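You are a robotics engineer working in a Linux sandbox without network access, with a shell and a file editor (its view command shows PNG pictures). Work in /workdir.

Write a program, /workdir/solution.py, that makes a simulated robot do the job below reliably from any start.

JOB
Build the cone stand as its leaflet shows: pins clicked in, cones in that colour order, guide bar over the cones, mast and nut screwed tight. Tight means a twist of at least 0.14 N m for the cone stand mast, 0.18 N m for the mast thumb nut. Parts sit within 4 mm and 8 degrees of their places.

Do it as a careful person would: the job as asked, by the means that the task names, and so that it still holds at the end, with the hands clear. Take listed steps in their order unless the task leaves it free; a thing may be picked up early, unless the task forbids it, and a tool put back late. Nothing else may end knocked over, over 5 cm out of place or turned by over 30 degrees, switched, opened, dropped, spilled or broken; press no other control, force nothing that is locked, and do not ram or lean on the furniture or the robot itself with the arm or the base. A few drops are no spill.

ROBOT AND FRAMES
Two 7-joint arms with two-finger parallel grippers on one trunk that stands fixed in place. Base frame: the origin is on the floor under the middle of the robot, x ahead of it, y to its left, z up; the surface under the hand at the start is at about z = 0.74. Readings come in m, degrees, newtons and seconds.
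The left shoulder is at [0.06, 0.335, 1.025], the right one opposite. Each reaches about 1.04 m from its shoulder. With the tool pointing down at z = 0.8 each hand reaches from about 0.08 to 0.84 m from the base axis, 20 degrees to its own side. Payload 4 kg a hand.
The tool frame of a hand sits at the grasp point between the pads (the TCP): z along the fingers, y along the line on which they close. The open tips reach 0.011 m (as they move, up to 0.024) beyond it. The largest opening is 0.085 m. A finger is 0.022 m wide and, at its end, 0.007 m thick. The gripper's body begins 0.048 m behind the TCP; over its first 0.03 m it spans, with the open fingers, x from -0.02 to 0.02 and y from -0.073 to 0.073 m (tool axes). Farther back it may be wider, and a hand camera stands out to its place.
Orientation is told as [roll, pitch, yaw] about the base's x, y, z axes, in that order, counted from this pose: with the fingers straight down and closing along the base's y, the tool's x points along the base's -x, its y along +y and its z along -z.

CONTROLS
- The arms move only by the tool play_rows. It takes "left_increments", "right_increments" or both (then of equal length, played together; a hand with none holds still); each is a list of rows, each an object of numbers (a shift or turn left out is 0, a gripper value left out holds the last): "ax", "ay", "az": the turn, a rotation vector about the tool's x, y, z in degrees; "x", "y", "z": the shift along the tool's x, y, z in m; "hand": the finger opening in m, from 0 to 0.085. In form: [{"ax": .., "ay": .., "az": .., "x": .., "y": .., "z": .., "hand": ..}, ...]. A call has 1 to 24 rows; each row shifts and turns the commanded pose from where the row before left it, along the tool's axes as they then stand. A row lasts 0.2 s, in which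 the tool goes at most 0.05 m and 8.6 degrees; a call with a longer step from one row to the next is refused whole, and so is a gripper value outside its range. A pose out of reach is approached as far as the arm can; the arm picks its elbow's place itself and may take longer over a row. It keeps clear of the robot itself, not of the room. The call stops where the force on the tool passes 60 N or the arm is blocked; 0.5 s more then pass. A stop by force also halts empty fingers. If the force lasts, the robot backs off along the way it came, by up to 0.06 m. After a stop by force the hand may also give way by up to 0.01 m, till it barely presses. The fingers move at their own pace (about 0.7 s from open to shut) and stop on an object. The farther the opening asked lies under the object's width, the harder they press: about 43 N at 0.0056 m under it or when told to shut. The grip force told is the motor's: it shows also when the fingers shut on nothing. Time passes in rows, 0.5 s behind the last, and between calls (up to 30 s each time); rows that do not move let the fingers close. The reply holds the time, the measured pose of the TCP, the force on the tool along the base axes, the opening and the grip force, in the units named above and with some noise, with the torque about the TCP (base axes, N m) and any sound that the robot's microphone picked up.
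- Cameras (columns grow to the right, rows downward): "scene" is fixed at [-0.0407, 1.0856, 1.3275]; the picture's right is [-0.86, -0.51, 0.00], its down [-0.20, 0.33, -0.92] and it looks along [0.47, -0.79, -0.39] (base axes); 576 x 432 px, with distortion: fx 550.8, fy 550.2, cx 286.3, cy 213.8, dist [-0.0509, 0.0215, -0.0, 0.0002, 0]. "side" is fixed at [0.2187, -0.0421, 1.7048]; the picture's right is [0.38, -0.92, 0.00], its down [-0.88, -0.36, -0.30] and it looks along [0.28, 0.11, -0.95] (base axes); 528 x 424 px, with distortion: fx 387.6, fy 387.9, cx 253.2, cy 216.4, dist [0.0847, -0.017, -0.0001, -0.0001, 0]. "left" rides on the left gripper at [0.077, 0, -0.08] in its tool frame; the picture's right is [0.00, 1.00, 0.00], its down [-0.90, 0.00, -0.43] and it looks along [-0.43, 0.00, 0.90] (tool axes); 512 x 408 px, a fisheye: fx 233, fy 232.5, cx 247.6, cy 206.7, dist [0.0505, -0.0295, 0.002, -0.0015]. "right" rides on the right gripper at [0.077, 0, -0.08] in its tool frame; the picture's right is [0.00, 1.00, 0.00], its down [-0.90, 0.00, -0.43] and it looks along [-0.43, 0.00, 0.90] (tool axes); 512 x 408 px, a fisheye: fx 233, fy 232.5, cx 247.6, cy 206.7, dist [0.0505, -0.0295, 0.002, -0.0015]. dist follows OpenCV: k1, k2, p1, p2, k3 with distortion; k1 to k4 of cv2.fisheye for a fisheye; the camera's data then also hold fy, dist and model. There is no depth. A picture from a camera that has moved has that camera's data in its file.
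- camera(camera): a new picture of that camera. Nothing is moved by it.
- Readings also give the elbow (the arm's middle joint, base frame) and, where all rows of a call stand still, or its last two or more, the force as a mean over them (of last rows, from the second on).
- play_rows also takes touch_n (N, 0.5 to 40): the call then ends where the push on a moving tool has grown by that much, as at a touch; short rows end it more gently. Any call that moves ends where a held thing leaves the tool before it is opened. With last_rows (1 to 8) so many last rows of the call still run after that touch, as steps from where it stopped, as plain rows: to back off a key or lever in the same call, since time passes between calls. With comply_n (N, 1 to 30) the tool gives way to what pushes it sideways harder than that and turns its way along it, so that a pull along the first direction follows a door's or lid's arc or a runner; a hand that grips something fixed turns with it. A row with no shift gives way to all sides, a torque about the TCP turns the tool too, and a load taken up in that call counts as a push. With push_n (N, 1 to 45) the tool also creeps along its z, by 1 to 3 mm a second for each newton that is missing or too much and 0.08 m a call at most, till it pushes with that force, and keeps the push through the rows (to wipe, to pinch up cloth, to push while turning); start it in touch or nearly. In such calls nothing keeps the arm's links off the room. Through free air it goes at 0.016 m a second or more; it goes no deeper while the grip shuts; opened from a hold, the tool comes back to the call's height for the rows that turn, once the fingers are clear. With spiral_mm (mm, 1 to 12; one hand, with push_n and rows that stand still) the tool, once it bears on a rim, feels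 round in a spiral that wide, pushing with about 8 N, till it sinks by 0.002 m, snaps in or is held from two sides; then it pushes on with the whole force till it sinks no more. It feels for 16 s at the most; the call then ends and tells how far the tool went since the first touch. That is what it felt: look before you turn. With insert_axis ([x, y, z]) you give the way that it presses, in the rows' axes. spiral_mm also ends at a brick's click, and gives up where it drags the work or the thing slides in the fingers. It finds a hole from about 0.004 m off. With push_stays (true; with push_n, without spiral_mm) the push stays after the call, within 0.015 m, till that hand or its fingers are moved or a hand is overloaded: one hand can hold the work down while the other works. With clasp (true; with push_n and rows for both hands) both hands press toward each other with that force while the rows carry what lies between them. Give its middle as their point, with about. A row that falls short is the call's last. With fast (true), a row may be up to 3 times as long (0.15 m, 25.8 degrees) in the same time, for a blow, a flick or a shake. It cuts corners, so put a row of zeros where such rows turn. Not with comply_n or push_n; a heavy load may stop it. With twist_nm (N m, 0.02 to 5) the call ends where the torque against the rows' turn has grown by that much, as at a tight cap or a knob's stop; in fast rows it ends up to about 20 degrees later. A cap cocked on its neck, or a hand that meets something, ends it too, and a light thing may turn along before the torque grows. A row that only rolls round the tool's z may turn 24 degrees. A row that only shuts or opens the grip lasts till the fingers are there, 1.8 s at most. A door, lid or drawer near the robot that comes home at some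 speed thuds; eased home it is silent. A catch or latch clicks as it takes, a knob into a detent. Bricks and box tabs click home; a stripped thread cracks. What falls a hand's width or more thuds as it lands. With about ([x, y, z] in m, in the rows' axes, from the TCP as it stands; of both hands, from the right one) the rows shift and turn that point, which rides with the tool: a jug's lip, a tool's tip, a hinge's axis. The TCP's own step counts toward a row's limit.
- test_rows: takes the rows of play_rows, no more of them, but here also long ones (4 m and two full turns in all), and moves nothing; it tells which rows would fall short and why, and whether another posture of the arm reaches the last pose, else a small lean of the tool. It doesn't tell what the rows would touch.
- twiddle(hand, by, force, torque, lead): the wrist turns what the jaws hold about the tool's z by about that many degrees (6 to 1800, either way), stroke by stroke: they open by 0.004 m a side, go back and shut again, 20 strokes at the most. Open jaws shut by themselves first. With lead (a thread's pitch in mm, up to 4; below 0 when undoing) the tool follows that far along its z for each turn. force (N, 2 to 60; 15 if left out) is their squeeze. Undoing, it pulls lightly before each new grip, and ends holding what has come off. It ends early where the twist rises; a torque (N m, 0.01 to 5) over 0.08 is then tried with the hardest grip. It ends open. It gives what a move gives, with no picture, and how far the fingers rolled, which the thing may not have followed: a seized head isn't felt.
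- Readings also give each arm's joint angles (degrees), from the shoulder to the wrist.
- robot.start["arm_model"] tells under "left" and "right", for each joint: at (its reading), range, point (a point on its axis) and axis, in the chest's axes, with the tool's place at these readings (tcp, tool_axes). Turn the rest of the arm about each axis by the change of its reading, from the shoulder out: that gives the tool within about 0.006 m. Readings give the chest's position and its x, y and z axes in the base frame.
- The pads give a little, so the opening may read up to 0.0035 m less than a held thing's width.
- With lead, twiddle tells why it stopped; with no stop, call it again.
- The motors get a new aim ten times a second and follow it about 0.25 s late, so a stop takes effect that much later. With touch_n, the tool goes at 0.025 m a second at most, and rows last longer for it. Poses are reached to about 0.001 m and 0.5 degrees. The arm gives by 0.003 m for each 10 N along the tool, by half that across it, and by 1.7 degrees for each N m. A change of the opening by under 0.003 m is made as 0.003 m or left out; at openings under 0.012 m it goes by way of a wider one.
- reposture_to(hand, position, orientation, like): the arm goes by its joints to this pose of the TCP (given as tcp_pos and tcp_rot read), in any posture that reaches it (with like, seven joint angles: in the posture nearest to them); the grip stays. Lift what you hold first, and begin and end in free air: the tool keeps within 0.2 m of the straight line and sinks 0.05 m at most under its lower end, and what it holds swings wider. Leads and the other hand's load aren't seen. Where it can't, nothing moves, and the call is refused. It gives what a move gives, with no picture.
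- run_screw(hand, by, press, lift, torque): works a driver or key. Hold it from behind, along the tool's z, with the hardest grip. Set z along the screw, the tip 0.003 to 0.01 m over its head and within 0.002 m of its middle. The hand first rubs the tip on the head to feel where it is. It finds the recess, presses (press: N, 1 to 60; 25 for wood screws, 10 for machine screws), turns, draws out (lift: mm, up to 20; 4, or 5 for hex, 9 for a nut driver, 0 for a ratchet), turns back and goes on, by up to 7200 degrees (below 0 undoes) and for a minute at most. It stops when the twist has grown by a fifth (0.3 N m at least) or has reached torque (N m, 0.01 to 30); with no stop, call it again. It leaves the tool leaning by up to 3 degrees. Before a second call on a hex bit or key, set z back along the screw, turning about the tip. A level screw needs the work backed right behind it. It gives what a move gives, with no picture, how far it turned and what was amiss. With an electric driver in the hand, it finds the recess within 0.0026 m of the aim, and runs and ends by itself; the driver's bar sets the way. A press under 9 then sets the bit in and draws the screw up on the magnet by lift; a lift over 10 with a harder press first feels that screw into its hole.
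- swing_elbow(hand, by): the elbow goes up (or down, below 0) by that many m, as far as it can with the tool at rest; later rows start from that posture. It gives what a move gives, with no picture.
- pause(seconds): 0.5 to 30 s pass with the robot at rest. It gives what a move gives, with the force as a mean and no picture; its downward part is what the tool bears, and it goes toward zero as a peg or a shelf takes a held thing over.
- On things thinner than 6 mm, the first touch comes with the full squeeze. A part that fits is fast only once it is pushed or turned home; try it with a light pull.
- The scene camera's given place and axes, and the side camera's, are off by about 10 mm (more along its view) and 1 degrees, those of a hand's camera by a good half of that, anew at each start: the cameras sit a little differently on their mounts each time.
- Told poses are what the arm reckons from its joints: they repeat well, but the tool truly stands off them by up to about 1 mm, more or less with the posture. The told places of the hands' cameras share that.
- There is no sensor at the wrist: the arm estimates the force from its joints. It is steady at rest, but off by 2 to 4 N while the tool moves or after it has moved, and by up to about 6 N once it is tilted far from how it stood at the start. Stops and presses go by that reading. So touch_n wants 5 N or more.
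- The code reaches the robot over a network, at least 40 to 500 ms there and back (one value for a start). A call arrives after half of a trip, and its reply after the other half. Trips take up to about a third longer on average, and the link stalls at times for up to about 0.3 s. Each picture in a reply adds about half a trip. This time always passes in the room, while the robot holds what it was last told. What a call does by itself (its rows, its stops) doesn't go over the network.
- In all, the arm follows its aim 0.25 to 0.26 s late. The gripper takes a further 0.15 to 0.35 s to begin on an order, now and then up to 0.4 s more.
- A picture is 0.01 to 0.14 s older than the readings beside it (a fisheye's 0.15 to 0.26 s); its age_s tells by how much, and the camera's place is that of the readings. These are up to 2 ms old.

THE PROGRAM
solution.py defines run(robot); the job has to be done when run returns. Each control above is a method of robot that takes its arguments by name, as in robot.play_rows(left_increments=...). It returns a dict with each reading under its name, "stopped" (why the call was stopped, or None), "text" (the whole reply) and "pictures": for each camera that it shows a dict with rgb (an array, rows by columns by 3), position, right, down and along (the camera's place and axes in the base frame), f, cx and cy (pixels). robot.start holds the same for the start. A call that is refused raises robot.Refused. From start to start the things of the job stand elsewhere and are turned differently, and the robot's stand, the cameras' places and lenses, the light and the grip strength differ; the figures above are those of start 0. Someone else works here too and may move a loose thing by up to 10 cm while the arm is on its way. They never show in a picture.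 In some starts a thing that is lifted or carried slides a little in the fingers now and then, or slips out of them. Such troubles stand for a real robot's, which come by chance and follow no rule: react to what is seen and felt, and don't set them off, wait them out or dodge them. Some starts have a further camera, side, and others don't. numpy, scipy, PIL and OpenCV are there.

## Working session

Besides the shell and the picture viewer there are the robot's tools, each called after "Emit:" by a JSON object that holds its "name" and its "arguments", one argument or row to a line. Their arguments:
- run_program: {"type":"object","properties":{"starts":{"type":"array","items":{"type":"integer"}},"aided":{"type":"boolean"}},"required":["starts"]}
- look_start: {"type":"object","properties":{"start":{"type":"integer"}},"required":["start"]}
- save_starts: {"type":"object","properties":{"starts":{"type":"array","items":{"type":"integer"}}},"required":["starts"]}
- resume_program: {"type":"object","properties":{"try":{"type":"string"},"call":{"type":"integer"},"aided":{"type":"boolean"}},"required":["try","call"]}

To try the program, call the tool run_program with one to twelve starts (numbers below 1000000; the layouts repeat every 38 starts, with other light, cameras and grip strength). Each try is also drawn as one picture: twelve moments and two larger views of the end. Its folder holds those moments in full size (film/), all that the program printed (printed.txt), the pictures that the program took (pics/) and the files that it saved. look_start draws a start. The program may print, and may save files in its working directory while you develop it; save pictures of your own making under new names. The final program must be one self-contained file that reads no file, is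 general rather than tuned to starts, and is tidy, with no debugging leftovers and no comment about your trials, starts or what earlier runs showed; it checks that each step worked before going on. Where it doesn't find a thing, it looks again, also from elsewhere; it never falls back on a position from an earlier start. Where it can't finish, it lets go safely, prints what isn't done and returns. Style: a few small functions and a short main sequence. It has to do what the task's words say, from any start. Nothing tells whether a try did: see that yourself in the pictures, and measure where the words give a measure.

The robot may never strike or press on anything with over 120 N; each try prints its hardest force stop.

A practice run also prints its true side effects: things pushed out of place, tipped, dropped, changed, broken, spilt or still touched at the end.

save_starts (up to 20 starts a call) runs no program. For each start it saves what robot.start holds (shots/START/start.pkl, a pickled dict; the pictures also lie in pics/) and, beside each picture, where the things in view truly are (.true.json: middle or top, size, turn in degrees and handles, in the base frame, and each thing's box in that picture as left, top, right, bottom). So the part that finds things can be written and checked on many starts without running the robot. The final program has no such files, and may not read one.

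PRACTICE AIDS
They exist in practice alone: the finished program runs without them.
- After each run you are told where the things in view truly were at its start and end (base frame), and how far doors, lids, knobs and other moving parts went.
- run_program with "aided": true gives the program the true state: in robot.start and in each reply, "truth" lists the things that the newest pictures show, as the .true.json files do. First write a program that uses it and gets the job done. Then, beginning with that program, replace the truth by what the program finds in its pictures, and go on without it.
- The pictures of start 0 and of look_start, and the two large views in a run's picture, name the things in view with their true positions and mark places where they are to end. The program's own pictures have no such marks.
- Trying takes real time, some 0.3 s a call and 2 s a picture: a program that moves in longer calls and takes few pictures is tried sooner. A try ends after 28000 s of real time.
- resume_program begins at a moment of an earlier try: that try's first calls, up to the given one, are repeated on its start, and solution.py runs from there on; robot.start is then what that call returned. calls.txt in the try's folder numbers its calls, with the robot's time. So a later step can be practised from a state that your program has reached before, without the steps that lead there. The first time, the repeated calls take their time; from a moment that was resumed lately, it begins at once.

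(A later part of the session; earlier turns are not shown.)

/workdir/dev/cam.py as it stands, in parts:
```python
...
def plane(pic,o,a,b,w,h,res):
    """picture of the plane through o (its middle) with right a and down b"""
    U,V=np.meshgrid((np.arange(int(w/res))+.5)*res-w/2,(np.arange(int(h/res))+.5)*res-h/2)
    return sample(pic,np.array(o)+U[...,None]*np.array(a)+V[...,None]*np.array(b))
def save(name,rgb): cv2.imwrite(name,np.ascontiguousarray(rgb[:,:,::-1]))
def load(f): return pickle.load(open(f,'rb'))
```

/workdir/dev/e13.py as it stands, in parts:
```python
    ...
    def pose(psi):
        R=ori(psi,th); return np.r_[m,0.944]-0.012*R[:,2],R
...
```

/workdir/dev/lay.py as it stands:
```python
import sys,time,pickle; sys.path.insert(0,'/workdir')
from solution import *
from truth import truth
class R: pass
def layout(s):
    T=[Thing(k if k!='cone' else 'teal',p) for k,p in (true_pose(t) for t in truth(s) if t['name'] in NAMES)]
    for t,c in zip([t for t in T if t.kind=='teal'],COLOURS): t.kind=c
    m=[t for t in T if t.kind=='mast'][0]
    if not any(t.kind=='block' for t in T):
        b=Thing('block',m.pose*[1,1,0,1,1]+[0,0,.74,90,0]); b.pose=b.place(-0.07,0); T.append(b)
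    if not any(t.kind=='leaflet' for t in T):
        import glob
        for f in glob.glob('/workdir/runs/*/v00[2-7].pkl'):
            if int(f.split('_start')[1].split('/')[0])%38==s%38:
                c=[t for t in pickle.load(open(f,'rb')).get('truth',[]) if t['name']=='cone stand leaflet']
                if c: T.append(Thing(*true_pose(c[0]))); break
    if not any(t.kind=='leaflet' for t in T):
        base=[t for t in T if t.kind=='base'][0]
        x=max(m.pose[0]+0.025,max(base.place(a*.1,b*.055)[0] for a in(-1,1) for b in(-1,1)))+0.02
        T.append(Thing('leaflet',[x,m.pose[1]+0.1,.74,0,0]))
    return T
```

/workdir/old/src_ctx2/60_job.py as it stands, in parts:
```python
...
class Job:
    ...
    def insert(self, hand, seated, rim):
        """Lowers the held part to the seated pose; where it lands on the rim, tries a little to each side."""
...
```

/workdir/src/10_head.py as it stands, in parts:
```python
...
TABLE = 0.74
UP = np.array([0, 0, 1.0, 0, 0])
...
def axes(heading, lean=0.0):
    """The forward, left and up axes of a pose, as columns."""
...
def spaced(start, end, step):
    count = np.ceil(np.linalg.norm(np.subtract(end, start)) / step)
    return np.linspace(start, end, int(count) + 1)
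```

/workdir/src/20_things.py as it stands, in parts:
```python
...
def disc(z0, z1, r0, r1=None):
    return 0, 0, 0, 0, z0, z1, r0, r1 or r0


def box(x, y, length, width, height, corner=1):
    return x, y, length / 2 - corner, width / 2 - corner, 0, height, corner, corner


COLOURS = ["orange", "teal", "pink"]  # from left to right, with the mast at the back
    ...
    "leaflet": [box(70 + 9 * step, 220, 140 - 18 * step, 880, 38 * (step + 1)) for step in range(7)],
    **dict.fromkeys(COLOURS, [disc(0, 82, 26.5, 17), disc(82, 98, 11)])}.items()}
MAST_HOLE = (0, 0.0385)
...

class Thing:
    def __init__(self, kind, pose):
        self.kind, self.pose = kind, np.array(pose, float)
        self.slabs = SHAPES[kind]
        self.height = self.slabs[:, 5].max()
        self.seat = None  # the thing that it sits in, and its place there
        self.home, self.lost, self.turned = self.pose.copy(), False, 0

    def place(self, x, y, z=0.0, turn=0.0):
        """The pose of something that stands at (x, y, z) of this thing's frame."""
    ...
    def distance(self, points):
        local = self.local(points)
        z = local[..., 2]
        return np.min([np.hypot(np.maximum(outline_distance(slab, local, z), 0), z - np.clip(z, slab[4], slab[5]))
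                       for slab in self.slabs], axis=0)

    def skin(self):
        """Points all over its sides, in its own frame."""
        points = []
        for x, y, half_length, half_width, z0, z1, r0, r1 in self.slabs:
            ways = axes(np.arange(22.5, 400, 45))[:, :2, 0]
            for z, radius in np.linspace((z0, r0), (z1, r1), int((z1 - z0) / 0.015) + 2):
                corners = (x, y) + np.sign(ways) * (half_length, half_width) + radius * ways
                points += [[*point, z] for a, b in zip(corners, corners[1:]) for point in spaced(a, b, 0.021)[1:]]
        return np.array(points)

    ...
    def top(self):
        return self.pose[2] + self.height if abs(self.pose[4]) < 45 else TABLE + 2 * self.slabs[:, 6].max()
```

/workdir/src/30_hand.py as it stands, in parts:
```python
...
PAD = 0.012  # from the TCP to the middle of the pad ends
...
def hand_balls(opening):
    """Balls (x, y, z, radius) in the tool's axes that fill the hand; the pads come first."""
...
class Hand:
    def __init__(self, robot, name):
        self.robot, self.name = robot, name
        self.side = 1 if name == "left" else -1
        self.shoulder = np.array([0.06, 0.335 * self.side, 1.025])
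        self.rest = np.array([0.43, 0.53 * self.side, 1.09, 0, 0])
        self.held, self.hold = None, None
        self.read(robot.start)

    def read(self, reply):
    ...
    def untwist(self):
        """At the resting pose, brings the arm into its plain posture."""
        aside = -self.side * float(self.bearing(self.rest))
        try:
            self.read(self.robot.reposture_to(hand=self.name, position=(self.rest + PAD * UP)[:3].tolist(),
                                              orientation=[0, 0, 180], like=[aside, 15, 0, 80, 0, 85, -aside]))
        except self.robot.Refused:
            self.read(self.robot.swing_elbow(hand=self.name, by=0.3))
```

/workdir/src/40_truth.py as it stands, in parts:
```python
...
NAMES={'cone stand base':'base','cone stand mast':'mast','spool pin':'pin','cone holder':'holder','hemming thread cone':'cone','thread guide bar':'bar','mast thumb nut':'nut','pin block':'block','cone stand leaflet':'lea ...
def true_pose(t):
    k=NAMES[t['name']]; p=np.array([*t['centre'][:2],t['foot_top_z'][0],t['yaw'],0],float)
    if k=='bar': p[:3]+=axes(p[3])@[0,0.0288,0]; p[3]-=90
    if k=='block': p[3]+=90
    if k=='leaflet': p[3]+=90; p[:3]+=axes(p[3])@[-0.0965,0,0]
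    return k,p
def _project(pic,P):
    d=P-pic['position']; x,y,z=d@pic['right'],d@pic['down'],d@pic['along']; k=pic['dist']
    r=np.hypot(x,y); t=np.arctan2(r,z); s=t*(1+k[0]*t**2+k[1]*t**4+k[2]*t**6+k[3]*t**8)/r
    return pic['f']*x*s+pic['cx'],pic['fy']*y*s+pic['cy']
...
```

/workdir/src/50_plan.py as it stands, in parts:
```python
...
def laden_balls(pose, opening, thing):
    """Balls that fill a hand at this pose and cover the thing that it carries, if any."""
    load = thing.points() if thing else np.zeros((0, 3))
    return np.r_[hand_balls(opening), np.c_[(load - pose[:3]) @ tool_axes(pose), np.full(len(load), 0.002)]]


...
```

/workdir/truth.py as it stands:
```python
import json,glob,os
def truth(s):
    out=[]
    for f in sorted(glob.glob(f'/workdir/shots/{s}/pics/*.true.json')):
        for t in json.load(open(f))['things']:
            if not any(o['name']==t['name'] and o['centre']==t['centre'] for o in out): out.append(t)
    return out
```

View /workdir/tmp/a.png

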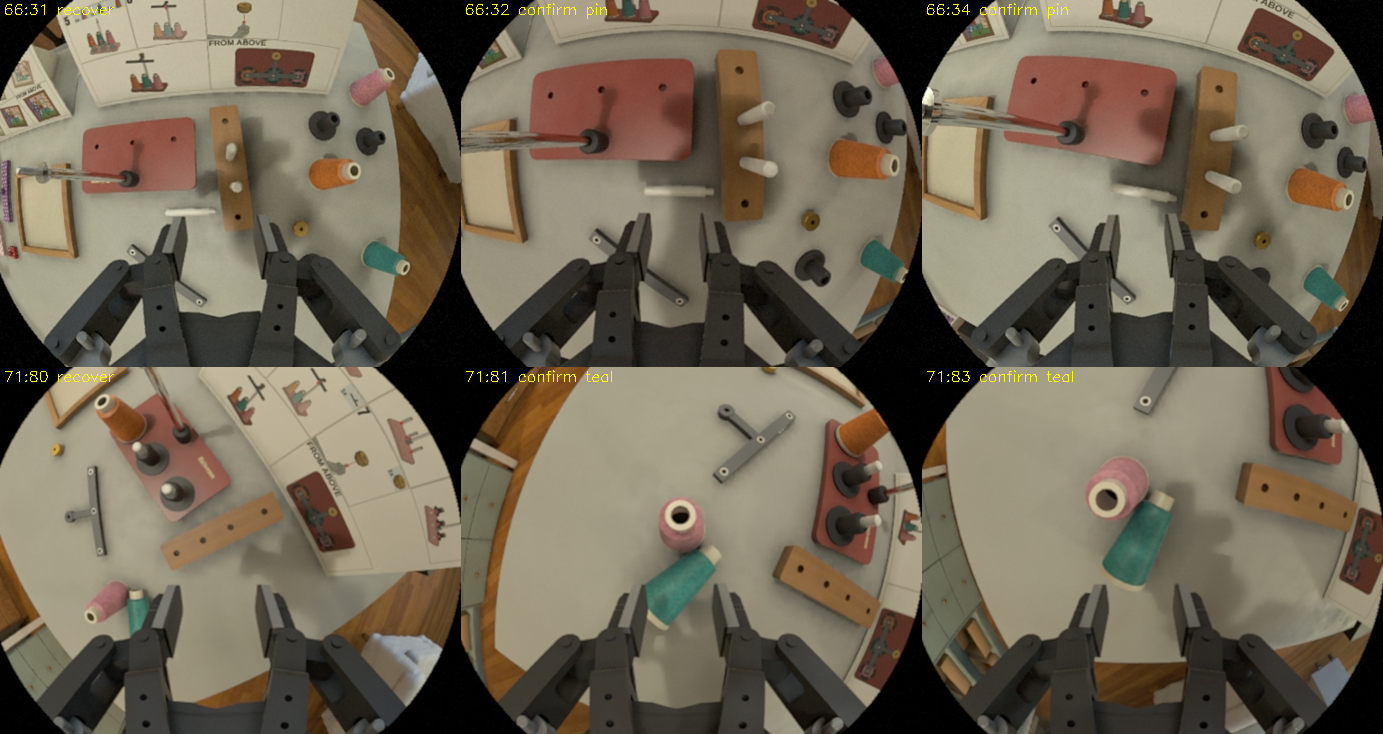

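```bash
cd /workdir; cat > dev/col.py <<'E'
import sys,glob; sys.path.insert(0,'/workdir/dev')
from lay import *
from cam import project as proj, load
def feats(v):
    pic=v['pic']; L=np.log(cv2.GaussianBlur(pic['rgb'].astype(np.float32),(0,0),0.7)+6)
    P=np.array([(x,y,.74) for x in np.arange(.3,.8,.01) for y in np.arange(-.25,.3,.01)])
    uv=proj(pic,P); ok=(np.hypot(*(uv-[pic['cx'],pic['cy']]).T)<235)&(uv[:,1]>0)&(uv[:,1]<300)&(uv[:,0]>0)&(uv[:,0]<511)
    c=L[uv[ok,1].astype(int),uv[ok,0].astype(int)]
    if len(c)<100: return None,None
    c=c[c.sum(1)>=np.median(c.sum(1))]; w=np.median(c,0)
    L=L-w
    return np.stack([L[...,0]-L[...,1],L[...,1]-L[...,2],L.mean(-1)],-1),np.exp(w)
PT={'base':[(x,y,.016) for x in(-.085,-.035,.035) for y in(-.035,.005,.03)],'block':[(x,0,.026) for x in(-.052,-.008,.04)],'holder':[(0,0,.004),(0,0,.02)],'bar':[(.06,.035,.008),(.06,-.035,.008),(.03,0,.008)],'nut':[(0,0,.004)],'pin':[(0,0,.05),(0,0,.07)],'mast':[(0,0,.025)],**dict.fromkeys(COLOURS,[(0,0,.025),(0,0,.045)])}
if __name__=='__main__':
  D={}; W=[]
  for d in sorted(glob.glob('/workdir/runs/0[23][0-9]_*')):
    fs=sorted(glob.glob(d+'/v*.pkl'))
    if len(fs)<12: continue
    vs=[load(f) for f in fs[:70]]; th=[v for v in vs if v.get('things')]
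    if not th: continue
    w=None
    for v in vs:
        if v['label'] not in('survey','calibrate'): continue
        F,w_=feats(v)
        if F is None: continue
        w=w_
        for k,p,*_ in th[0]['things']:
            if k not in PT or len(p)!=5: continue
            t=Thing(k,p); uv=proj(v['pic'],t.pose[:3]+np.array(PT[k])@axes(*p[3:]).T)
            for u,r in uv:
                if 30<u<480 and 5<r<240 and np.hypot(u-248,r-207)<230: D.setdefault(k,{}).setdefault(d[-11:],[]).append(F[int(r),int(u)])
    if w is not None: W.append((d[-11:],w.round().tolist()))
  print(W)
  for k in D:
    a=np.concatenate(list(D[k].values())); m=np.array([np.median(x,0) for x in D[k].values()])
    print(k.ljust(7),len(a),'pct10/50/90',np.percentile(a,[10,50,90],axis=0).T.round(2).tolist(),'run medians sd',m.std(0).round(2))
E
python dev/col.py
```

```text
[('020_start11', [129.0, 119.0, 97.0]), ('020_start15', [212.0, 199.0, 166.0]), ('020_start20', [185.0, 171.0, 141.0]), ('020_start28', [165.0, 153.0, 129.0]), ('020_start33', [159.0, 136.0, 109.0]), ('/020_start5', [167.0, 157.0, 129.0]), ('027_start11', [134.0, 126.0, 103.0]), ('027_start28', [157.0, 148.0, 123.0]), ('029_start46', [159.0, 141.0, 108.0]), ('029_start49', [184.0, 174.0, 149.0]), ('029_start54', [154.0, 147.0, 123.0]), ('029_start66', [143.0, 140.0, 117.0]), ('029_start71', [152.0, 149.0, 127.0]), ('032_start49', [173.0, 163.0, 139.0]), ('032_start66', [151.0, 147.0, 122.0]), ('032_start71', [148.0, 145.0, 122.0])]
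base    870 pct10/50/90 [[0.39, 0.61, 0.71], [-0.01, 0.05, 0.11], [-1.05, -0.56, -0.27]] run medians sd [0.05 0.02 0.08]
holder  318 pct10/50/90 [[-0.03, 0.01, 0.05], [-0.1, -0.04, 0.02], [-1.76, -1.4, -0.93]] run medians sd [0.01 0.02 0.07]
orange  103 pct10/50/90 [[0.18, 0.6, 0.67], [0.2, 0.64, 0.86], [-1.07, -0.69, -0.31]] run medians sd [0.04 0.1  0.12]
teal    82 pct10/50/90 [[-0.83, -0.74, -0.01], [-0.03, 0.0, 0.08], [-0.99, -0.77, -0.01]] run medians sd [0.14 0.02 0.12]
pink    90 pct10/50/90 [[0.2, 0.43, 0.47], [-0.19, -0.13, 0.03], [-0.53, -0.23, -0.01]] run medians sd [0.03 0.02 0.09]
bar     250 pct10/50/90 [[-0.03, -0.01, -0.0], [-0.09, -0.06, -0.02], [-0.63, -0.39, -0.15]] run medians sd [0.01 0.01 0.06]
mast    78 pct10/50/90 [[-0.0, 0.06, 0.22], [-0.06, 0.0, 0.24], [-1.65, -1.35, -1.08]] run medians sd [0.04 0.04 0.14]
pin     450 pct10/50/90 [[-0.0, 0.03, 0.14], [-0.03, 0.01, 0.12], [-0.51, -0.02, 0.26]] run medians sd [0.02 0.02 0.12]
nut     66 pct10/50/90 [[0.04, 0.24, 0.29], [0.04, 0.65, 0.83], [-1.15, -0.78, -0.03]] run medians sd [0.05 0.12 0.28]
block   276 pct10/50/90 [[0.21, 0.31, 0.34], [0.17, 0.37, 0.44], [-0.95, -0.57, -0.34]] run medians sd [0.02 0.03 0.03]
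```

```bash
cd /workdir; cat > tmp/l.py <<'E'
import sys; sys.path.insert(0,'/workdir/dev')
from lay import *
from cam import *
ims=[]
for run,n in (('032_start66',3),('032_start66',31),('032_start49',6),('032_start71',80)):
    v=load(f'runs/{run}/v{n:03d}.pkl'); w=load(f'runs/{run}/v020.pkl')
    L=Thing('leaflet',[p for k,p,_ in w['things'] if k=='leaflet'][0]); A=axes(L.pose[3])
    t=np.radians(26.5); up=A@[np.sin(t),0,np.cos(t)]
    im=plane(v['pic'],L.pose[:3]+up*0.15,-A[:,1],-up,0.5,0.34,0.001)
    for y in range(50,500,50): im[:6,y]=255
    for y in range(20,340,50): im[y,:6]=255
    ims.append(im)
save('tmp/a.png',np.vstack([np.hstack(ims[:2]),np.hstack(ims[2:])]))
print([t for t in w['truth'] if 'leaf' in t['name']][:1])
E
python tmp/l.py
```

```text
[{'name': 'cone stand leaflet', 'centre': [0.326, 0.065, 0.873], 'size': [0.42, 0.193, 0.265], 'yaw': 90.0, 'tilt': 0, 'foot_top_z': [0.74, 1.005]}]
```

View /workdir/tmp/a.png

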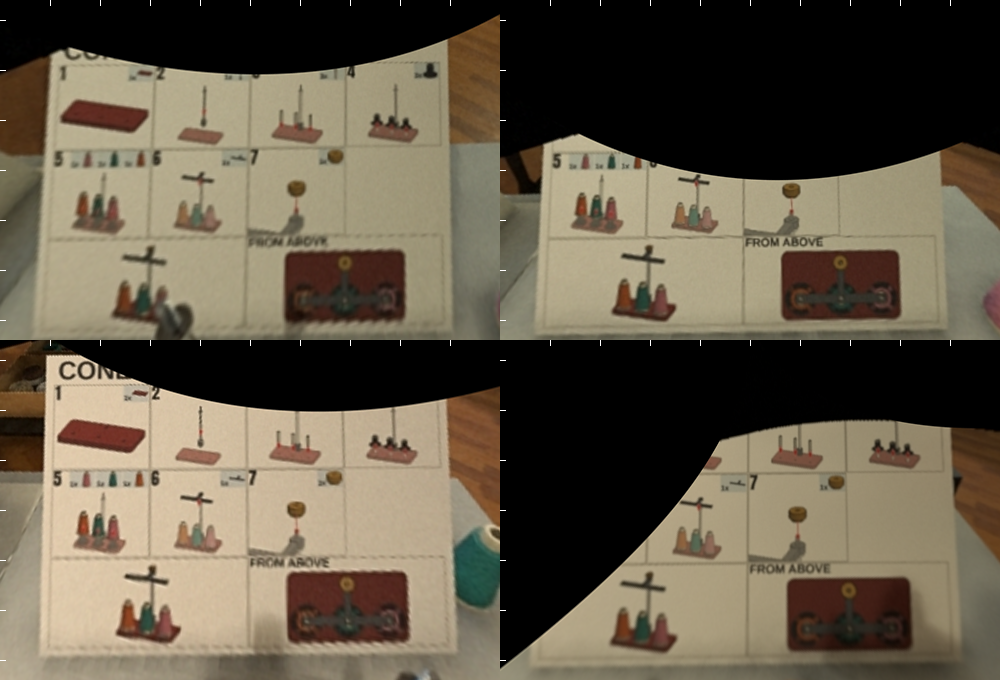

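```bash
cd /workdir; python - <<'E'
p='src/20_things.py'; s=open(p).read()
s=s.replace('''    **dict.fromkeys(COLOURS, [disc(0, 82''','''    "print": [box(35, -95, 70, 120, 1, corner=6), box(205, 145, 24, 86, 1)],  # the leaflet's dark red pictures
    **dict.fromkeys(COLOURS, [disc(0, 82''')
s=s.replace('''class Thing:
''','''def rim(slab, step, least):
    """Points round the core of a slab, at height 0, and the outward direction at each."""
    x, y, half_length, half_width, _, _, radius, _ = slab
    corners = np.repeat([(1, -1), (1, 1), (-1, 1), (-1, -1), (1, -1)], 2, axis=0)[1:] * (half_length, half_width)
    knots = np.c_[corners, np.arange(9) // 2 * np.pi / 2 * radius]
    arcs = np.r_[0, np.cumsum(np.linalg.norm(np.diff(knots, axis=0), axis=1))]
    along = np.linspace(0, arcs[-1], max(int(arcs[-1] / step), least), endpoint=False)
    dx, dy, turn = (np.interp(along, arcs, column) for column in knots.T)
    return np.c_[x + dx, y + dy, 0 * dx], axes(np.degrees(turn / radius))[..., 0]


def rings(slab, step, rise, least):
    """Closed lines of points round a slab, from its foot to its top."""
    core, ways = rim(slab, step, least)
    z, radius = np.linspace(slab[[4, 6]], slab[[5, 7]], int((slab[5] - slab[4]) / rise) + 2).T[..., None, None]
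    return core + radius * ways + z * UP[:3]


class Thing:
''')
a=s.index('    def skin'); b=s.index('    def top')
s=s[:a]+'''    def world(self, local):
        return self.pose[:3] + local @ axes(*self.pose[3:]).T

    def skin(self):
        """Points all over its sides, in its own frame."""
        return np.concatenate([np.concatenate(rings(slab, 0.02, 0.015, 8)) for slab in self.slabs])

'''+s[b:]
open(p,'w').write(s)
p='src/50_plan.py'; s=open(p).read()
s=s.replace("thing.points() if","thing.world(thing.skin()) if"); open(p,'w').write(s)
E
cat > src/40_eyes.py <<'E'
# ---------------------------------------------------------------- seeing

# The colour of each kind against the table, in logarithms: red over green, green over blue, least and most brightness.
TINTS = {"base": (0.6, 0.05, -1.1, -0.2), "print": (0.6, 0.05, -2, -0.7), "block": (0.31, 0.38, -1.0, -0.2),
         "orange": (0.62, 0.7, -1.3, 0), "teal": (-0.76, 0, -1.3, 0), "pink": (0.44, -0.14, -0.6, 0.2),
         "nut": (0.25, 0.7, -1.4, 0.4), "pin": (0.02, 0.01, 0.22, 9), "bar": (0, -0.05, -9, -0.8),
         "holder": (0, -0.04, -9, -1.2), "mast": (0, -0.04, -9, -1.2)}
CELL = 0.004
HIDDEN = 9.0


def tinted(thing):
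    """The slabs of a thing that have its colour."""
    return thing.slabs[:1] if thing.kind in (*COLOURS, "mast") else thing.slabs


def sample(image, pixels, outside=0.0, how=cv2.INTER_LINEAR):
    pixels = pixels.astype(np.float32).reshape(len(pixels), -1, 2)
    return cv2.remap(image, pixels, None, how, borderValue=outside)


def mounted(seen, mount):
    """Points in a camera's told axes, put right by the turn and shift by which it truly sits off."""
    return seen + np.cross(mount[..., :3], seen) + mount[..., 3:]


class View:
    """A picture from a hand's camera, with its colours measured against the table around them."""

    def __init__(self, hand, picture):
        self.picture, self.name, self.mount = picture, hand.name, hand.mount
        self.axes = np.array([picture["right"], picture["down"], picture["along"]]).T
        rows, columns = np.indices(picture["rgb"].shape[:2])
        self.blind = (np.hypot(columns - picture["cx"], rows - picture["cy"]) > 1.06 * picture["f"]).astype(np.uint8)
        balls = hand_balls(hand.opening)
        balls = balls[(balls[:, 0] < 0.03) & (balls[:, 2] > -0.105)]
        centres = self.seen(hand.pose[:3] + balls[:, :3] @ hand.axes.T)
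        for pixel, size in zip(self.pixels(centres), balls[:, 3] / np.linalg.norm(centres, axis=1)):
            cv2.circle(self.blind, pixel.astype(int), int(1.1 * picture["f"] * size + 4), 1, -1)
        red, green, blue = np.log(cv2.GaussianBlur(picture["rgb"].astype(np.float32), (0, 0), 0.6) + 6).transpose(2, 0, 1)
        self.colours = self.balanced(np.dstack([red - green, green - blue, (red + green + blue) / 3]))

    def balanced(self, colours):
        grid = np.mgrid[0.25:0.9:0.01, -0.4:0.4:0.01, TABLE:1].transpose(1, 2, 3, 0).reshape(-1, 3)
        pixels = self.pixels(self.seen(grid))
        table = sample(colours, pixels)[sample(self.blind, pixels, 1) == 0]
        colours = colours - np.median(table[table[:, 2] >= np.median(table[:, 2])], axis=0)
        plain = (np.hypot(colours[..., 0], colours[..., 1]) < 0.1) & (colours[..., 2] > -0.9) & (self.blind == 0)
        sums = cv2.GaussianBlur(np.dstack([colours * plain[..., None], plain]).astype(np.float32), (0, 0), 14)
        return colours - sums[..., :3] / (sums[..., 3:] + 0.02)

    def seen(self, points):
        return mounted((points - self.picture["position"]) @ self.axes, self.mount)

    def pixels(self, seen):
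        picture, aside = self.picture, np.linalg.norm(seen[..., :2], axis=-1, keepdims=True) + 1e-9
        angle = np.minimum(np.arctan2(aside, seen[..., 2:]), 1.5)
        bent = angle * np.polyval([*picture["dist"][3::-1], 1], angle ** 2)
        return seen[..., :2] / aside * bent * (picture["f"], picture["fy"]) + (picture["cx"], picture["cy"])

    def cover(self, things):
        """For each pixel, how high the known thing is that it shows, and that thing's number, from 1."""
        cover = np.zeros((*self.blind.shape, 2), np.float32)
        lines = []
        for number, thing in enumerate(things, 1):
            for slab in thing.slabs:
                points = thing.world(rings(slab, 0.02, 0.01 if thing.kind == "leaflet" else 0.003, 16))
                lines += zip(points[..., 2].mean(1), [number] * len(points), self.pixels(self.seen(points)))
        for height, number, line in sorted(lines, key=lambda line: line[0]):
            cv2.fillPoly(cover, [np.round(8 * line).astype(np.int32)], (height, number), shift=3)
        cover[self.blind > 0] = HIDDEN, 0
        return cover


def likeness(colours, kind):
    """How much colours look like this kind of thing: 1 for its own, 0 for that of the table."""
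    red, blue, least, most = TINTS[kind]

    def off(colours):
        shade = colours[..., 2] - np.clip(colours[..., 2], least, most)
        return np.sqrt((colours[..., 0] - red) ** 2 + (colours[..., 1] - blue) ** 2 + (0.6 * shade) ** 2)

    return np.maximum(1 - off(colours) / off(np.zeros(3)), 0).astype(np.float32)


def search(kind, views, things, attitudes, middle=(0.6, 0), reach=0.52):
    """The (score, pose) at which a thing of this kind, at one of these (z, lean), best explains the pictures."""
    steps = np.arange(-reach, reach, CELL)
    grid = np.stack(np.meshgrid(middle[0] + steps, middle[1] + steps, indexing="ij"), -1)
    layers = [(view, likeness(view.colours, kind), view.cover(things)[..., 0]) for view in views]
    best = (-1, None)
    for z, lean in attitudes:
        model = Thing(kind, (0, 0, z, 0, lean))
        model.slabs = tinted(model)
        points = model.world(model.skin())
        heights = np.interp([0.2, 0.5, 0.85], [0, 1], [points[:, 2].min(), points[:, 2].max()])
        maps = []
        for height in heights:
            total, count = 0, 0.1 * len(views)
            for view, like, cover in layers:
                pixels = view.pixels(view.seen(np.dstack([grid, np.full(grid.shape[:2], height)])))
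                visible = sample(cover, pixels, HIDDEN, cv2.INTER_NEAREST) < height - 0.003
                total, count = total + visible * sample(like, pixels), count + visible
            maps.append((total / count).astype(np.float32))
        half = int(np.hypot(*points[:, :2].T).max() / CELL) + 4
        cells = np.mgrid[-half:half + 1, -half:half + 1, :1].transpose(1, 2, 3, 0)[:, :, 0] * CELL
        for heading in range(0, 360, 6) if lean or model.slabs[:, 2:4].any() else [0]:
            model.pose[3], score = heading, 0
            distances = np.array([model.distance(cells + height * UP[:3]) for height in heights])
            inside, around = distances < 0.0012, (distances > 0.004) & (distances < 0.013)
            for kernel, level in zip(inside / inside.sum() - around / around.sum(), maps):
                score = score + cv2.filter2D(level, -1, kernel)
            if score.max() > best[0]:
                best = score.max(), np.r_[grid[np.unravel_index(score.argmax(), score.shape)], z, heading, lean]
    return best


def silhouette(thing, eye):
    """Points of a thing's outline as seen from the eye, each with its tangent and outward way, in its own frame."""
    eye, up, pieces = thing.local(eye), UP[:3], []
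    for slab in tinted(thing):
        z0, z1, r0, r1 = slab[4:]
        core, ways = rim(slab, 0.005, 40)
        low, high = core + r0 * ways + z0 * up, core + r1 * ways + z1 * up
        facing = ((eye - low) * (ways + up * (r0 - r1) / (z1 - z0))).sum(1) > 0
        for points, shown, out in ((low, eye[2] < z0, -up), (high, eye[2] > z1, up)):
            pieces.append(np.stack([points, np.cross(up, ways), ways + out], 1)[facing != shown])
        for i in [] if slab[2:4].any() else np.flatnonzero(facing != np.roll(facing, 1)):
            pieces.append(np.stack(np.broadcast_arrays(spaced(low[i], high[i], 0.003), high[i] - low[i], ways[i]), 1))
    return np.concatenate(pieces)


def edges(view, cover, thing, number, reach):
    """Looks for the thing's outline within so many pixels of where it should be.

    Gives the visible points of the outline, and for each the normal of the plane through the camera
    in which the edge was found, and how sure that edge is.
    """
    outline = silhouette(thing, view.picture["position"])
    points, focal = thing.world(outline[:, 0]), view.picture["f"]
    rays = view.seen(points)
    tangents, outwards = (view.seen(points + outline[:, i] @ axes(*thing.pose[3:]).T) - rays for i in (1, 2))
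    rays /= np.linalg.norm(rays, axis=1, keepdims=True)
    normals = np.cross(tangents, rays)
    normals *= (np.sign((normals * outwards).sum(1)) / (np.linalg.norm(normals, axis=1) + 1e-12))[:, None]
    steps = np.arange(-reach - 2, reach + 2.1, 0.5)
    pixels = view.pixels(rays[:, None] + steps[:, None] / focal * normals[:, None])
    height, shown = sample(cover, pixels[:, len(steps) // 2 + 5], (HIDDEN, 0), cv2.INTER_NEAREST)[:, 0].T
    visible = (shown != number) & (height < points[:, 2] + 0.003)
    colours = sample(view.colours, pixels)
    like = likeness(colours, thing.kind)
    strength = np.linalg.norm((colours[:, 5:-3] - colours[:, 3:-5]) * (1, 1, 0.5), axis=-1)
    sure = np.maximum(like[:, :-8] - like[:, 8:], 0)
    peaks = (strength >= np.roll(strength, 1, 1)) & (strength >= np.roll(strength, -1, 1))
    merit = (peaks * sure * np.sqrt(strength) * np.exp(-(steps[4:-4] / reach) ** 2 / 2))[:, 1:-1]
    row, best = np.arange(len(points)), merit.argmax(1)
    before, peak, after = (strength[row, best + i] for i in range(3))
    offsets = steps[best + 5] + np.clip(0.25 * (after - before) / (2 * peak - before - after + 1e-6), -0.25, 0.25)
    sure = np.minimum(sure[row, best + 1] / 0.4, 1) * (merit[row, best] > 0)
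    return outline[visible, 0], (focal * normals - offsets[:, None] * rays)[visible], sure[visible]


def freedom(thing):
    """How far each part of a thing's pose may be off before it is seen."""
    return (0.02, 0.02, 0.003, 10, 4) if thing.kind != "print" and thing.pose[4] else (0.02, 0.02, 1e-5, 10, 1e-3)


def adjust(subjects, views, things, reaches=(8, 5, 3, 2), mounts=()):
    """Fits the subjects' poses, and any camera mounts given, to their outlines in the pictures.

    Tells for each subject how many points of its outline were in sight, and what share of them was found.
    """
    things = subjects + [thing for thing in things if thing not in subjects]
    start = np.concatenate([thing.pose for thing in subjects] + list(mounts))
    start[5 * len(subjects):] = 0
    spread = np.concatenate([freedom(thing) for thing in subjects] + [[0.012] * 3 + [0.007] * 3] * len(mounts))
    for reach in reaches:
        found = []
        for view in views:
            cover = view.cover(things)
            found += [(i, view, *edges(view, cover, thing, i + 1, reach)) for i, thing in enumerate(subjects)]
        counts = [len(entry[2]) for entry in found]
        owner = np.repeat([entry[0] for entry in found], counts)
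        local, planes, sure = (np.concatenate([entry[i] for entry in found]) for i in (2, 3, 4))
        eyes, eye_axes, side = (np.repeat([get(entry[1]) for entry in found], counts, axis=0) for get in (
            lambda view: view.picture["position"], lambda view: view.axes, lambda view: view.name == "right"))

        def misses(pose_step=0, mount_step=0):
            poses = (np.array([thing.pose for thing in subjects]) + pose_step)[owner]
            points = poses[:, :3] + np.einsum("nij,nj->ni", axes(poses[:, 3], poses[:, 4]), local)
            seen = mounted(np.einsum("ni,nij->nj", points - eyes, eye_axes),
                           np.repeat([entry[1].mount for entry in found], counts, axis=0) + mount_step)
            return (planes * seen).sum(1) / np.linalg.norm(seen, axis=1)

        slopes, miss = np.zeros((len(owner), len(start))), misses()
        for i, step in enumerate(1e-5 * np.eye(5)):
            slopes[np.arange(len(owner)), 5 * owner + i] = (misses(pose_step=step) - miss) / 1e-5
        for i, step in enumerate(1e-5 * np.eye(6) if mounts else []):
            slopes[np.arange(len(owner)), 5 * len(subjects) + 6 * side + i] = (misses(mount_step=step) - miss) / 1e-5
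        now, change = np.concatenate([thing.pose for thing in subjects] + list(mounts)), np.zeros(len(start))
        for scale in reach * np.array([1, 0.5, 0.3, 0.25]):
            weighted = slopes.T * sure / (1 + ((miss + slopes @ change) / scale) ** 2)
            change = np.linalg.solve(weighted @ slopes + np.diag(spread ** -2.0), (start - now) / spread ** 2 - weighted @ miss)
        for values, step in zip([thing.pose for thing in subjects] + list(mounts),
                                np.split(change, np.cumsum([5] * len(subjects) + [6] * len(mounts)))):
            values += step
    counts = np.bincount(owner, minlength=len(subjects))
    agree = sure / (1 + (miss + slopes @ change) ** 4)
    return counts, np.bincount(owner, agree, len(subjects)) / np.maximum(counts, 1)


E
sed -i 's/        self.held, self.hold = None, None\n        self.read/X/' src/30_hand.py
python - <<'E'
p='/workdir/src/30_hand.py'; s=open(p).read()
s=s.replace("        self.held, self.hold = None, None\n        self.read(robot.start)","        self.held, self.hold, self.mount = None, None, np.zeros(6)\n        self.read(robot.start)")
open(p,'w').write(s)
E
cat > build.sh <<'E'
cd /workdir; cat src/10_head.py src/20_things.py src/30_hand.py src/40_eyes.py src/${1:-40_truth}.py src/50_plan.py src/60_job.py > solution.py
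E
sh build.sh
cat > dev/vl.py <<'E'
import sys,glob,time,pickle; sys.path.insert(0,'/workdir'); sys.path.insert(0,'/workdir/dev')
import numpy as np
exec(''.join(open(f'/workdir/src/{n}.py').read() for n in ('10_head','20_things','30_hand','40_eyes','50_plan')))
_t={}; exec(open('/workdir/src/40_truth.py').read().split('def _project')[0],globals())
from cam import save,load
np.set_printoptions(suppress=True,precision=3,linewidth=200)
class H: pass
def mkview(v,mounts):
    h=H(); h.name=v['hand']; h.mount=mounts[h.name=='right']; h.opening=v['w']; h.axes=v['axes']; h.pose=np.r_[v['tcp']+PAD*v['axes'][:,2],0,0]
    w=View(h,v['pic']); w.v=v; return w
def loadrun(run,labels=('survey','calibrate')):
    out=[]
    for f in sorted(glob.glob(f'/workdir/runs/{run}/v*.pkl')):
        v=load(f); v['n']=int(f[-7:-4])
        if labels and v['label'] not in labels: break
        out.append(v)
    return out
def truths(vs):
    T=[]
    for v in vs:
        for t in v['truth']:
            if t['name'] in NAMES:
                k,p=true_pose(t)
                if not any(a==k and np.linalg.norm(q[:2]-p[:2])<0.02 for a,q in T): T.append((k,p))
    return T
def err(th,T):
    k='cone' if th.kind in COLOURS else 'leaflet' if th.kind=='print' else th.kind
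    c=[p for a,p in T if a==k]
    if not c: return np.full(3,np.nan)
    p=min(c,key=lambda p:np.linalg.norm(p[:2]-th.pose[:2]))
    return np.r_[(th.pose[:2]-p[:2])*1000,(th.pose[3]-p[3]+90)%180-90 if k in('base','block','bar','leaflet') else 0]
def overlay(view,things,subjects=None,reach=2,sc=2,crop=None):
    im=cv2.resize((255*(view.picture['rgb']/255.)**.75).astype(np.uint8),None,fx=sc,fy=sc,interpolation=cv2.INTER_CUBIC)
    cover=view.cover(things); b=cv2.resize(view.blind,None,fx=sc,fy=sc); im[b>0]=im[b>0]//2+np.array([0,0,60],np.uint8)
    for i,t in enumerate(things):
        if t.kind not in TINTS or (subjects and t not in subjects): continue
        P,N,S=edges(view,cover,t,i+1,reach)
        for px,s in zip(view.pixels(view.seen(t.world(P))),S):
            u,r=np.round((px+.5)*sc-.5).astype(int)
            if 0<=u<im.shape[1] and 0<=r<im.shape[0]: im[r,u]=(0,255,0) if s>.5 else (255,0,255)
    if crop is not None:
        u,r=((view.pixels(view.seen(crop[0]))+.5)*sc).astype(int); h=crop[1]; im=np.pad(im,((h,h),(h,h),(0,0)))[max(r,0):max(r,0)+2*h,max(u,0):max(u,0)+2*h]; im=cv2.resize(im,(2*h,2*h))
    return im
E
cat > dev/v1.py <<'E'
from vl import *
for run in sys.argv[1:]:
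    vs=loadrun(run); T=truths(vs); mounts=[np.zeros(6),np.zeros(6)]; t0=time.time()
    V=[mkview(v,mounts) for v in vs if v['label']=='survey']; things=[]; out=[]
    for kind in ['base','block','print',*COLOURS,'holder','holder','holder','bar','nut']:
        s,p=search(kind,V,things,[(TABLE,63.2 if kind=='print' else 0)])
        th=Thing(kind,p); e0=err(th,T)
        if kind=='base': c,a=adjust([th],V,things,(10,8,5,3),mounts)
        else: c,a=adjust([th],V,things,(5,3,2))
        things.append(th); s2,p2=search(kind,V,things,[(TABLE,63.2 if kind=='print' else 0)])
        print(kind,f'score {s:.2f} next {s2:.2f}',e0.round(0),'->',err(th,T).round(1),c,a.round(2),f'{time.time()-t0:.0f}s')
    c,a=adjust(things,V,[],(3,2,2),mounts)
    print([err(t,T).round(1).tolist() for t in things],a.round(2)); print(np.array(mounts)*[57,57,57,1e3,1e3,1e3])
    save('/workdir/tmp/a.png',np.hstack([overlay(V[i],things)[:600,150:850] for i in (1,8)]))
E
cd dev; python v1.py 032_start49
```

```text
base score 0.63 next 0.22 [-1. -1. -2.] -> [ 1.   0.7 -0.1] [969] [0.77] 2s
block score 0.48 next 0.30 [ 1. -2.  3.] -> [ 0.7 -1.1  0.4] [825] [0.61] 4s
print score 0.40 next 0.40 [17. -6. -1.] -> [20.1 -6.4 -2.5] [656] [0.35] 6s
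orange score 0.42 next 0.15 [-1.  1.  0.] -> [-0.3  0.1  0. ] [917] [0.61] 6s
teal score 0.43 next 0.18 [-2.  0.  0.] -> [-0.5  0.4  0. ] [674] [0.49] 7s
pink score 0.44 next 0.11 [-1.  0.  0.] -> [-1.4  0.4  0. ] [851] [0.6] 8s
holder score 0.45 next 0.42 [ 1. -4.  0.] -> [-0.7 -0.3  0. ] [546] [0.64] 9s
holder score 0.42 next 0.41 [-2. -2.  0.] -> [-0.6 -0.7  0. ] [585] [0.62] 10s
holder score 0.41 next 0.40 [ 2. -4.  0.] -> [-1.8  1.2  0. ] [609] [0.65] 11s
bar score 0.26 next 0.22 [-0. -2. -3.] -> [0.2 0.8 0.5] [1229] [0.64] 13s
nut score 0.54 next 0.24 [1. 1. 0.] -> [-1.3 -0.   0. ] [402] [0.43] 14s
[[0.3, 1.5, -0.4], [0.4, 0.3, 0.3], [16.9, -6.5, -1.5], [1.3, -0.6, 0.0], [-0.1, 1.8, 0.0], [-1.3, 0.2, 0.0], [-0.4, 0.2, 0.0], [0.8, -0.1, 0.0], [-1.7, 0.3, 0.0], [-0.7, 0.7, 0.7], [0.8, -0.2, 0.0]] [0.79 0.64 0.45 0.7  0.58 0.8  0.76 0.67 0.7  0.7  0.47]
[[ 0.154 -0.073  0.179 -0.15  -2.114  1.482]
 [-0.25   0.1   -0.172 -4.473  0.36   7.028]]
```

```bash
cd /workdir/dev; cat > vs.py <<'E'
from vl import *
def stock(vs,labels=('survey','calibrate')):
    mounts=[np.zeros(6),np.zeros(6)]
    V=[mkview(v,mounts) for v in vs if v['label'] in labels]
    th=[v for v in vs if v.get('things')][0]['things']
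    things=[Thing(k,p) for k,p,_ in th]
    subj=[t for t in things if t.kind not in('leaflet','pin','mast')]
    adjust(subj,[v for v in V if v.v['label']=='survey'],things,(10,6,4),mounts)
    c,a=adjust(subj,V,things,(4,3,2,2),mounts)
    return mounts,V,things,subj
E
cat > v2.py <<'E'
from vs import *
run=sys.argv[1]; vs=loadrun(run,None); mounts,V,things,subj=stock(vs); ims=[]
print(np.array(mounts)*[57,57,57,1e3,1e3,1e3])
for n in map(int,sys.argv[2:]):
    v=vs[n]; w=mkview(v,mounts); things=[Thing(k,p) for k,p,_ in v['things']]; k=v['label'].split()[-1]
    th=min([t for t in things if t.kind==k],key=lambda t:np.linalg.norm(t.pose[:2]-v['pose'][:2])); p=th.pose.copy()
    c,a=adjust([th],[w],things,(4,2,2)); print(n,k,((th.pose-p)*[1e3,1e3,1e3,1,1]).round(1),c,a.round(2))
    big=k in('base','bar')
    ims.append(overlay(w,things,[th],sc=1.3 if big else 3,crop=(th.world(th.skin().mean(0)),170)))
while len(ims)%4: ims.append(ims[0]*0)
save('/workdir/tmp/a.png',np.vstack([np.hstack(ims[i:i+4]) for i in range(0,len(ims),4)]))
E
python v2.py 032_start49 19 28 49 56 70 77 84 91 102 22 52 87
```

```text
[[ 0.372  0.008  0.128 -0.511 -0.57   2.401]
 [-0.128  0.033 -0.201 -3.651  1.372  8.246]]
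19 mast [-0.2 -1.  -0.   7.1  0. ] [55] [0.78]
28 pin [ -0.    0.8   0.  -12.5  -0. ] [90] [0.33]
49 holder [-1.   0.7 -0.   0.9 -0. ] [65] [0.64]
56 holder [ 0.1  1.3 -0.   3.6  0. ] [45] [0.86]
70 orange [-1.   1.3 -0.  -2.1  0. ] [98] [0.86]
77 teal [ 1.5  0.2 -0.  -0.5  0. ] [98] [0.81]
84 pink [ -1.6   0.9   0.  -31.4  -0. ] [96] [0.78]
91 bar [ 0.9  0.8  0.  -0.4  0. ] [132] [0.5]
102 nut [ 2.   0.  -0.   0.6  0. ] [52] [0.31]
22 base [ 0.7  0.2 -0.   0.4 -0. ] [81] [0.77]
52 base [-0.7  1.5 -0.  -0.  -0. ] [95] [0.84]
87 base [ 0.1  0.  -0.  -0.3  0. ] [76] [0.81]
```

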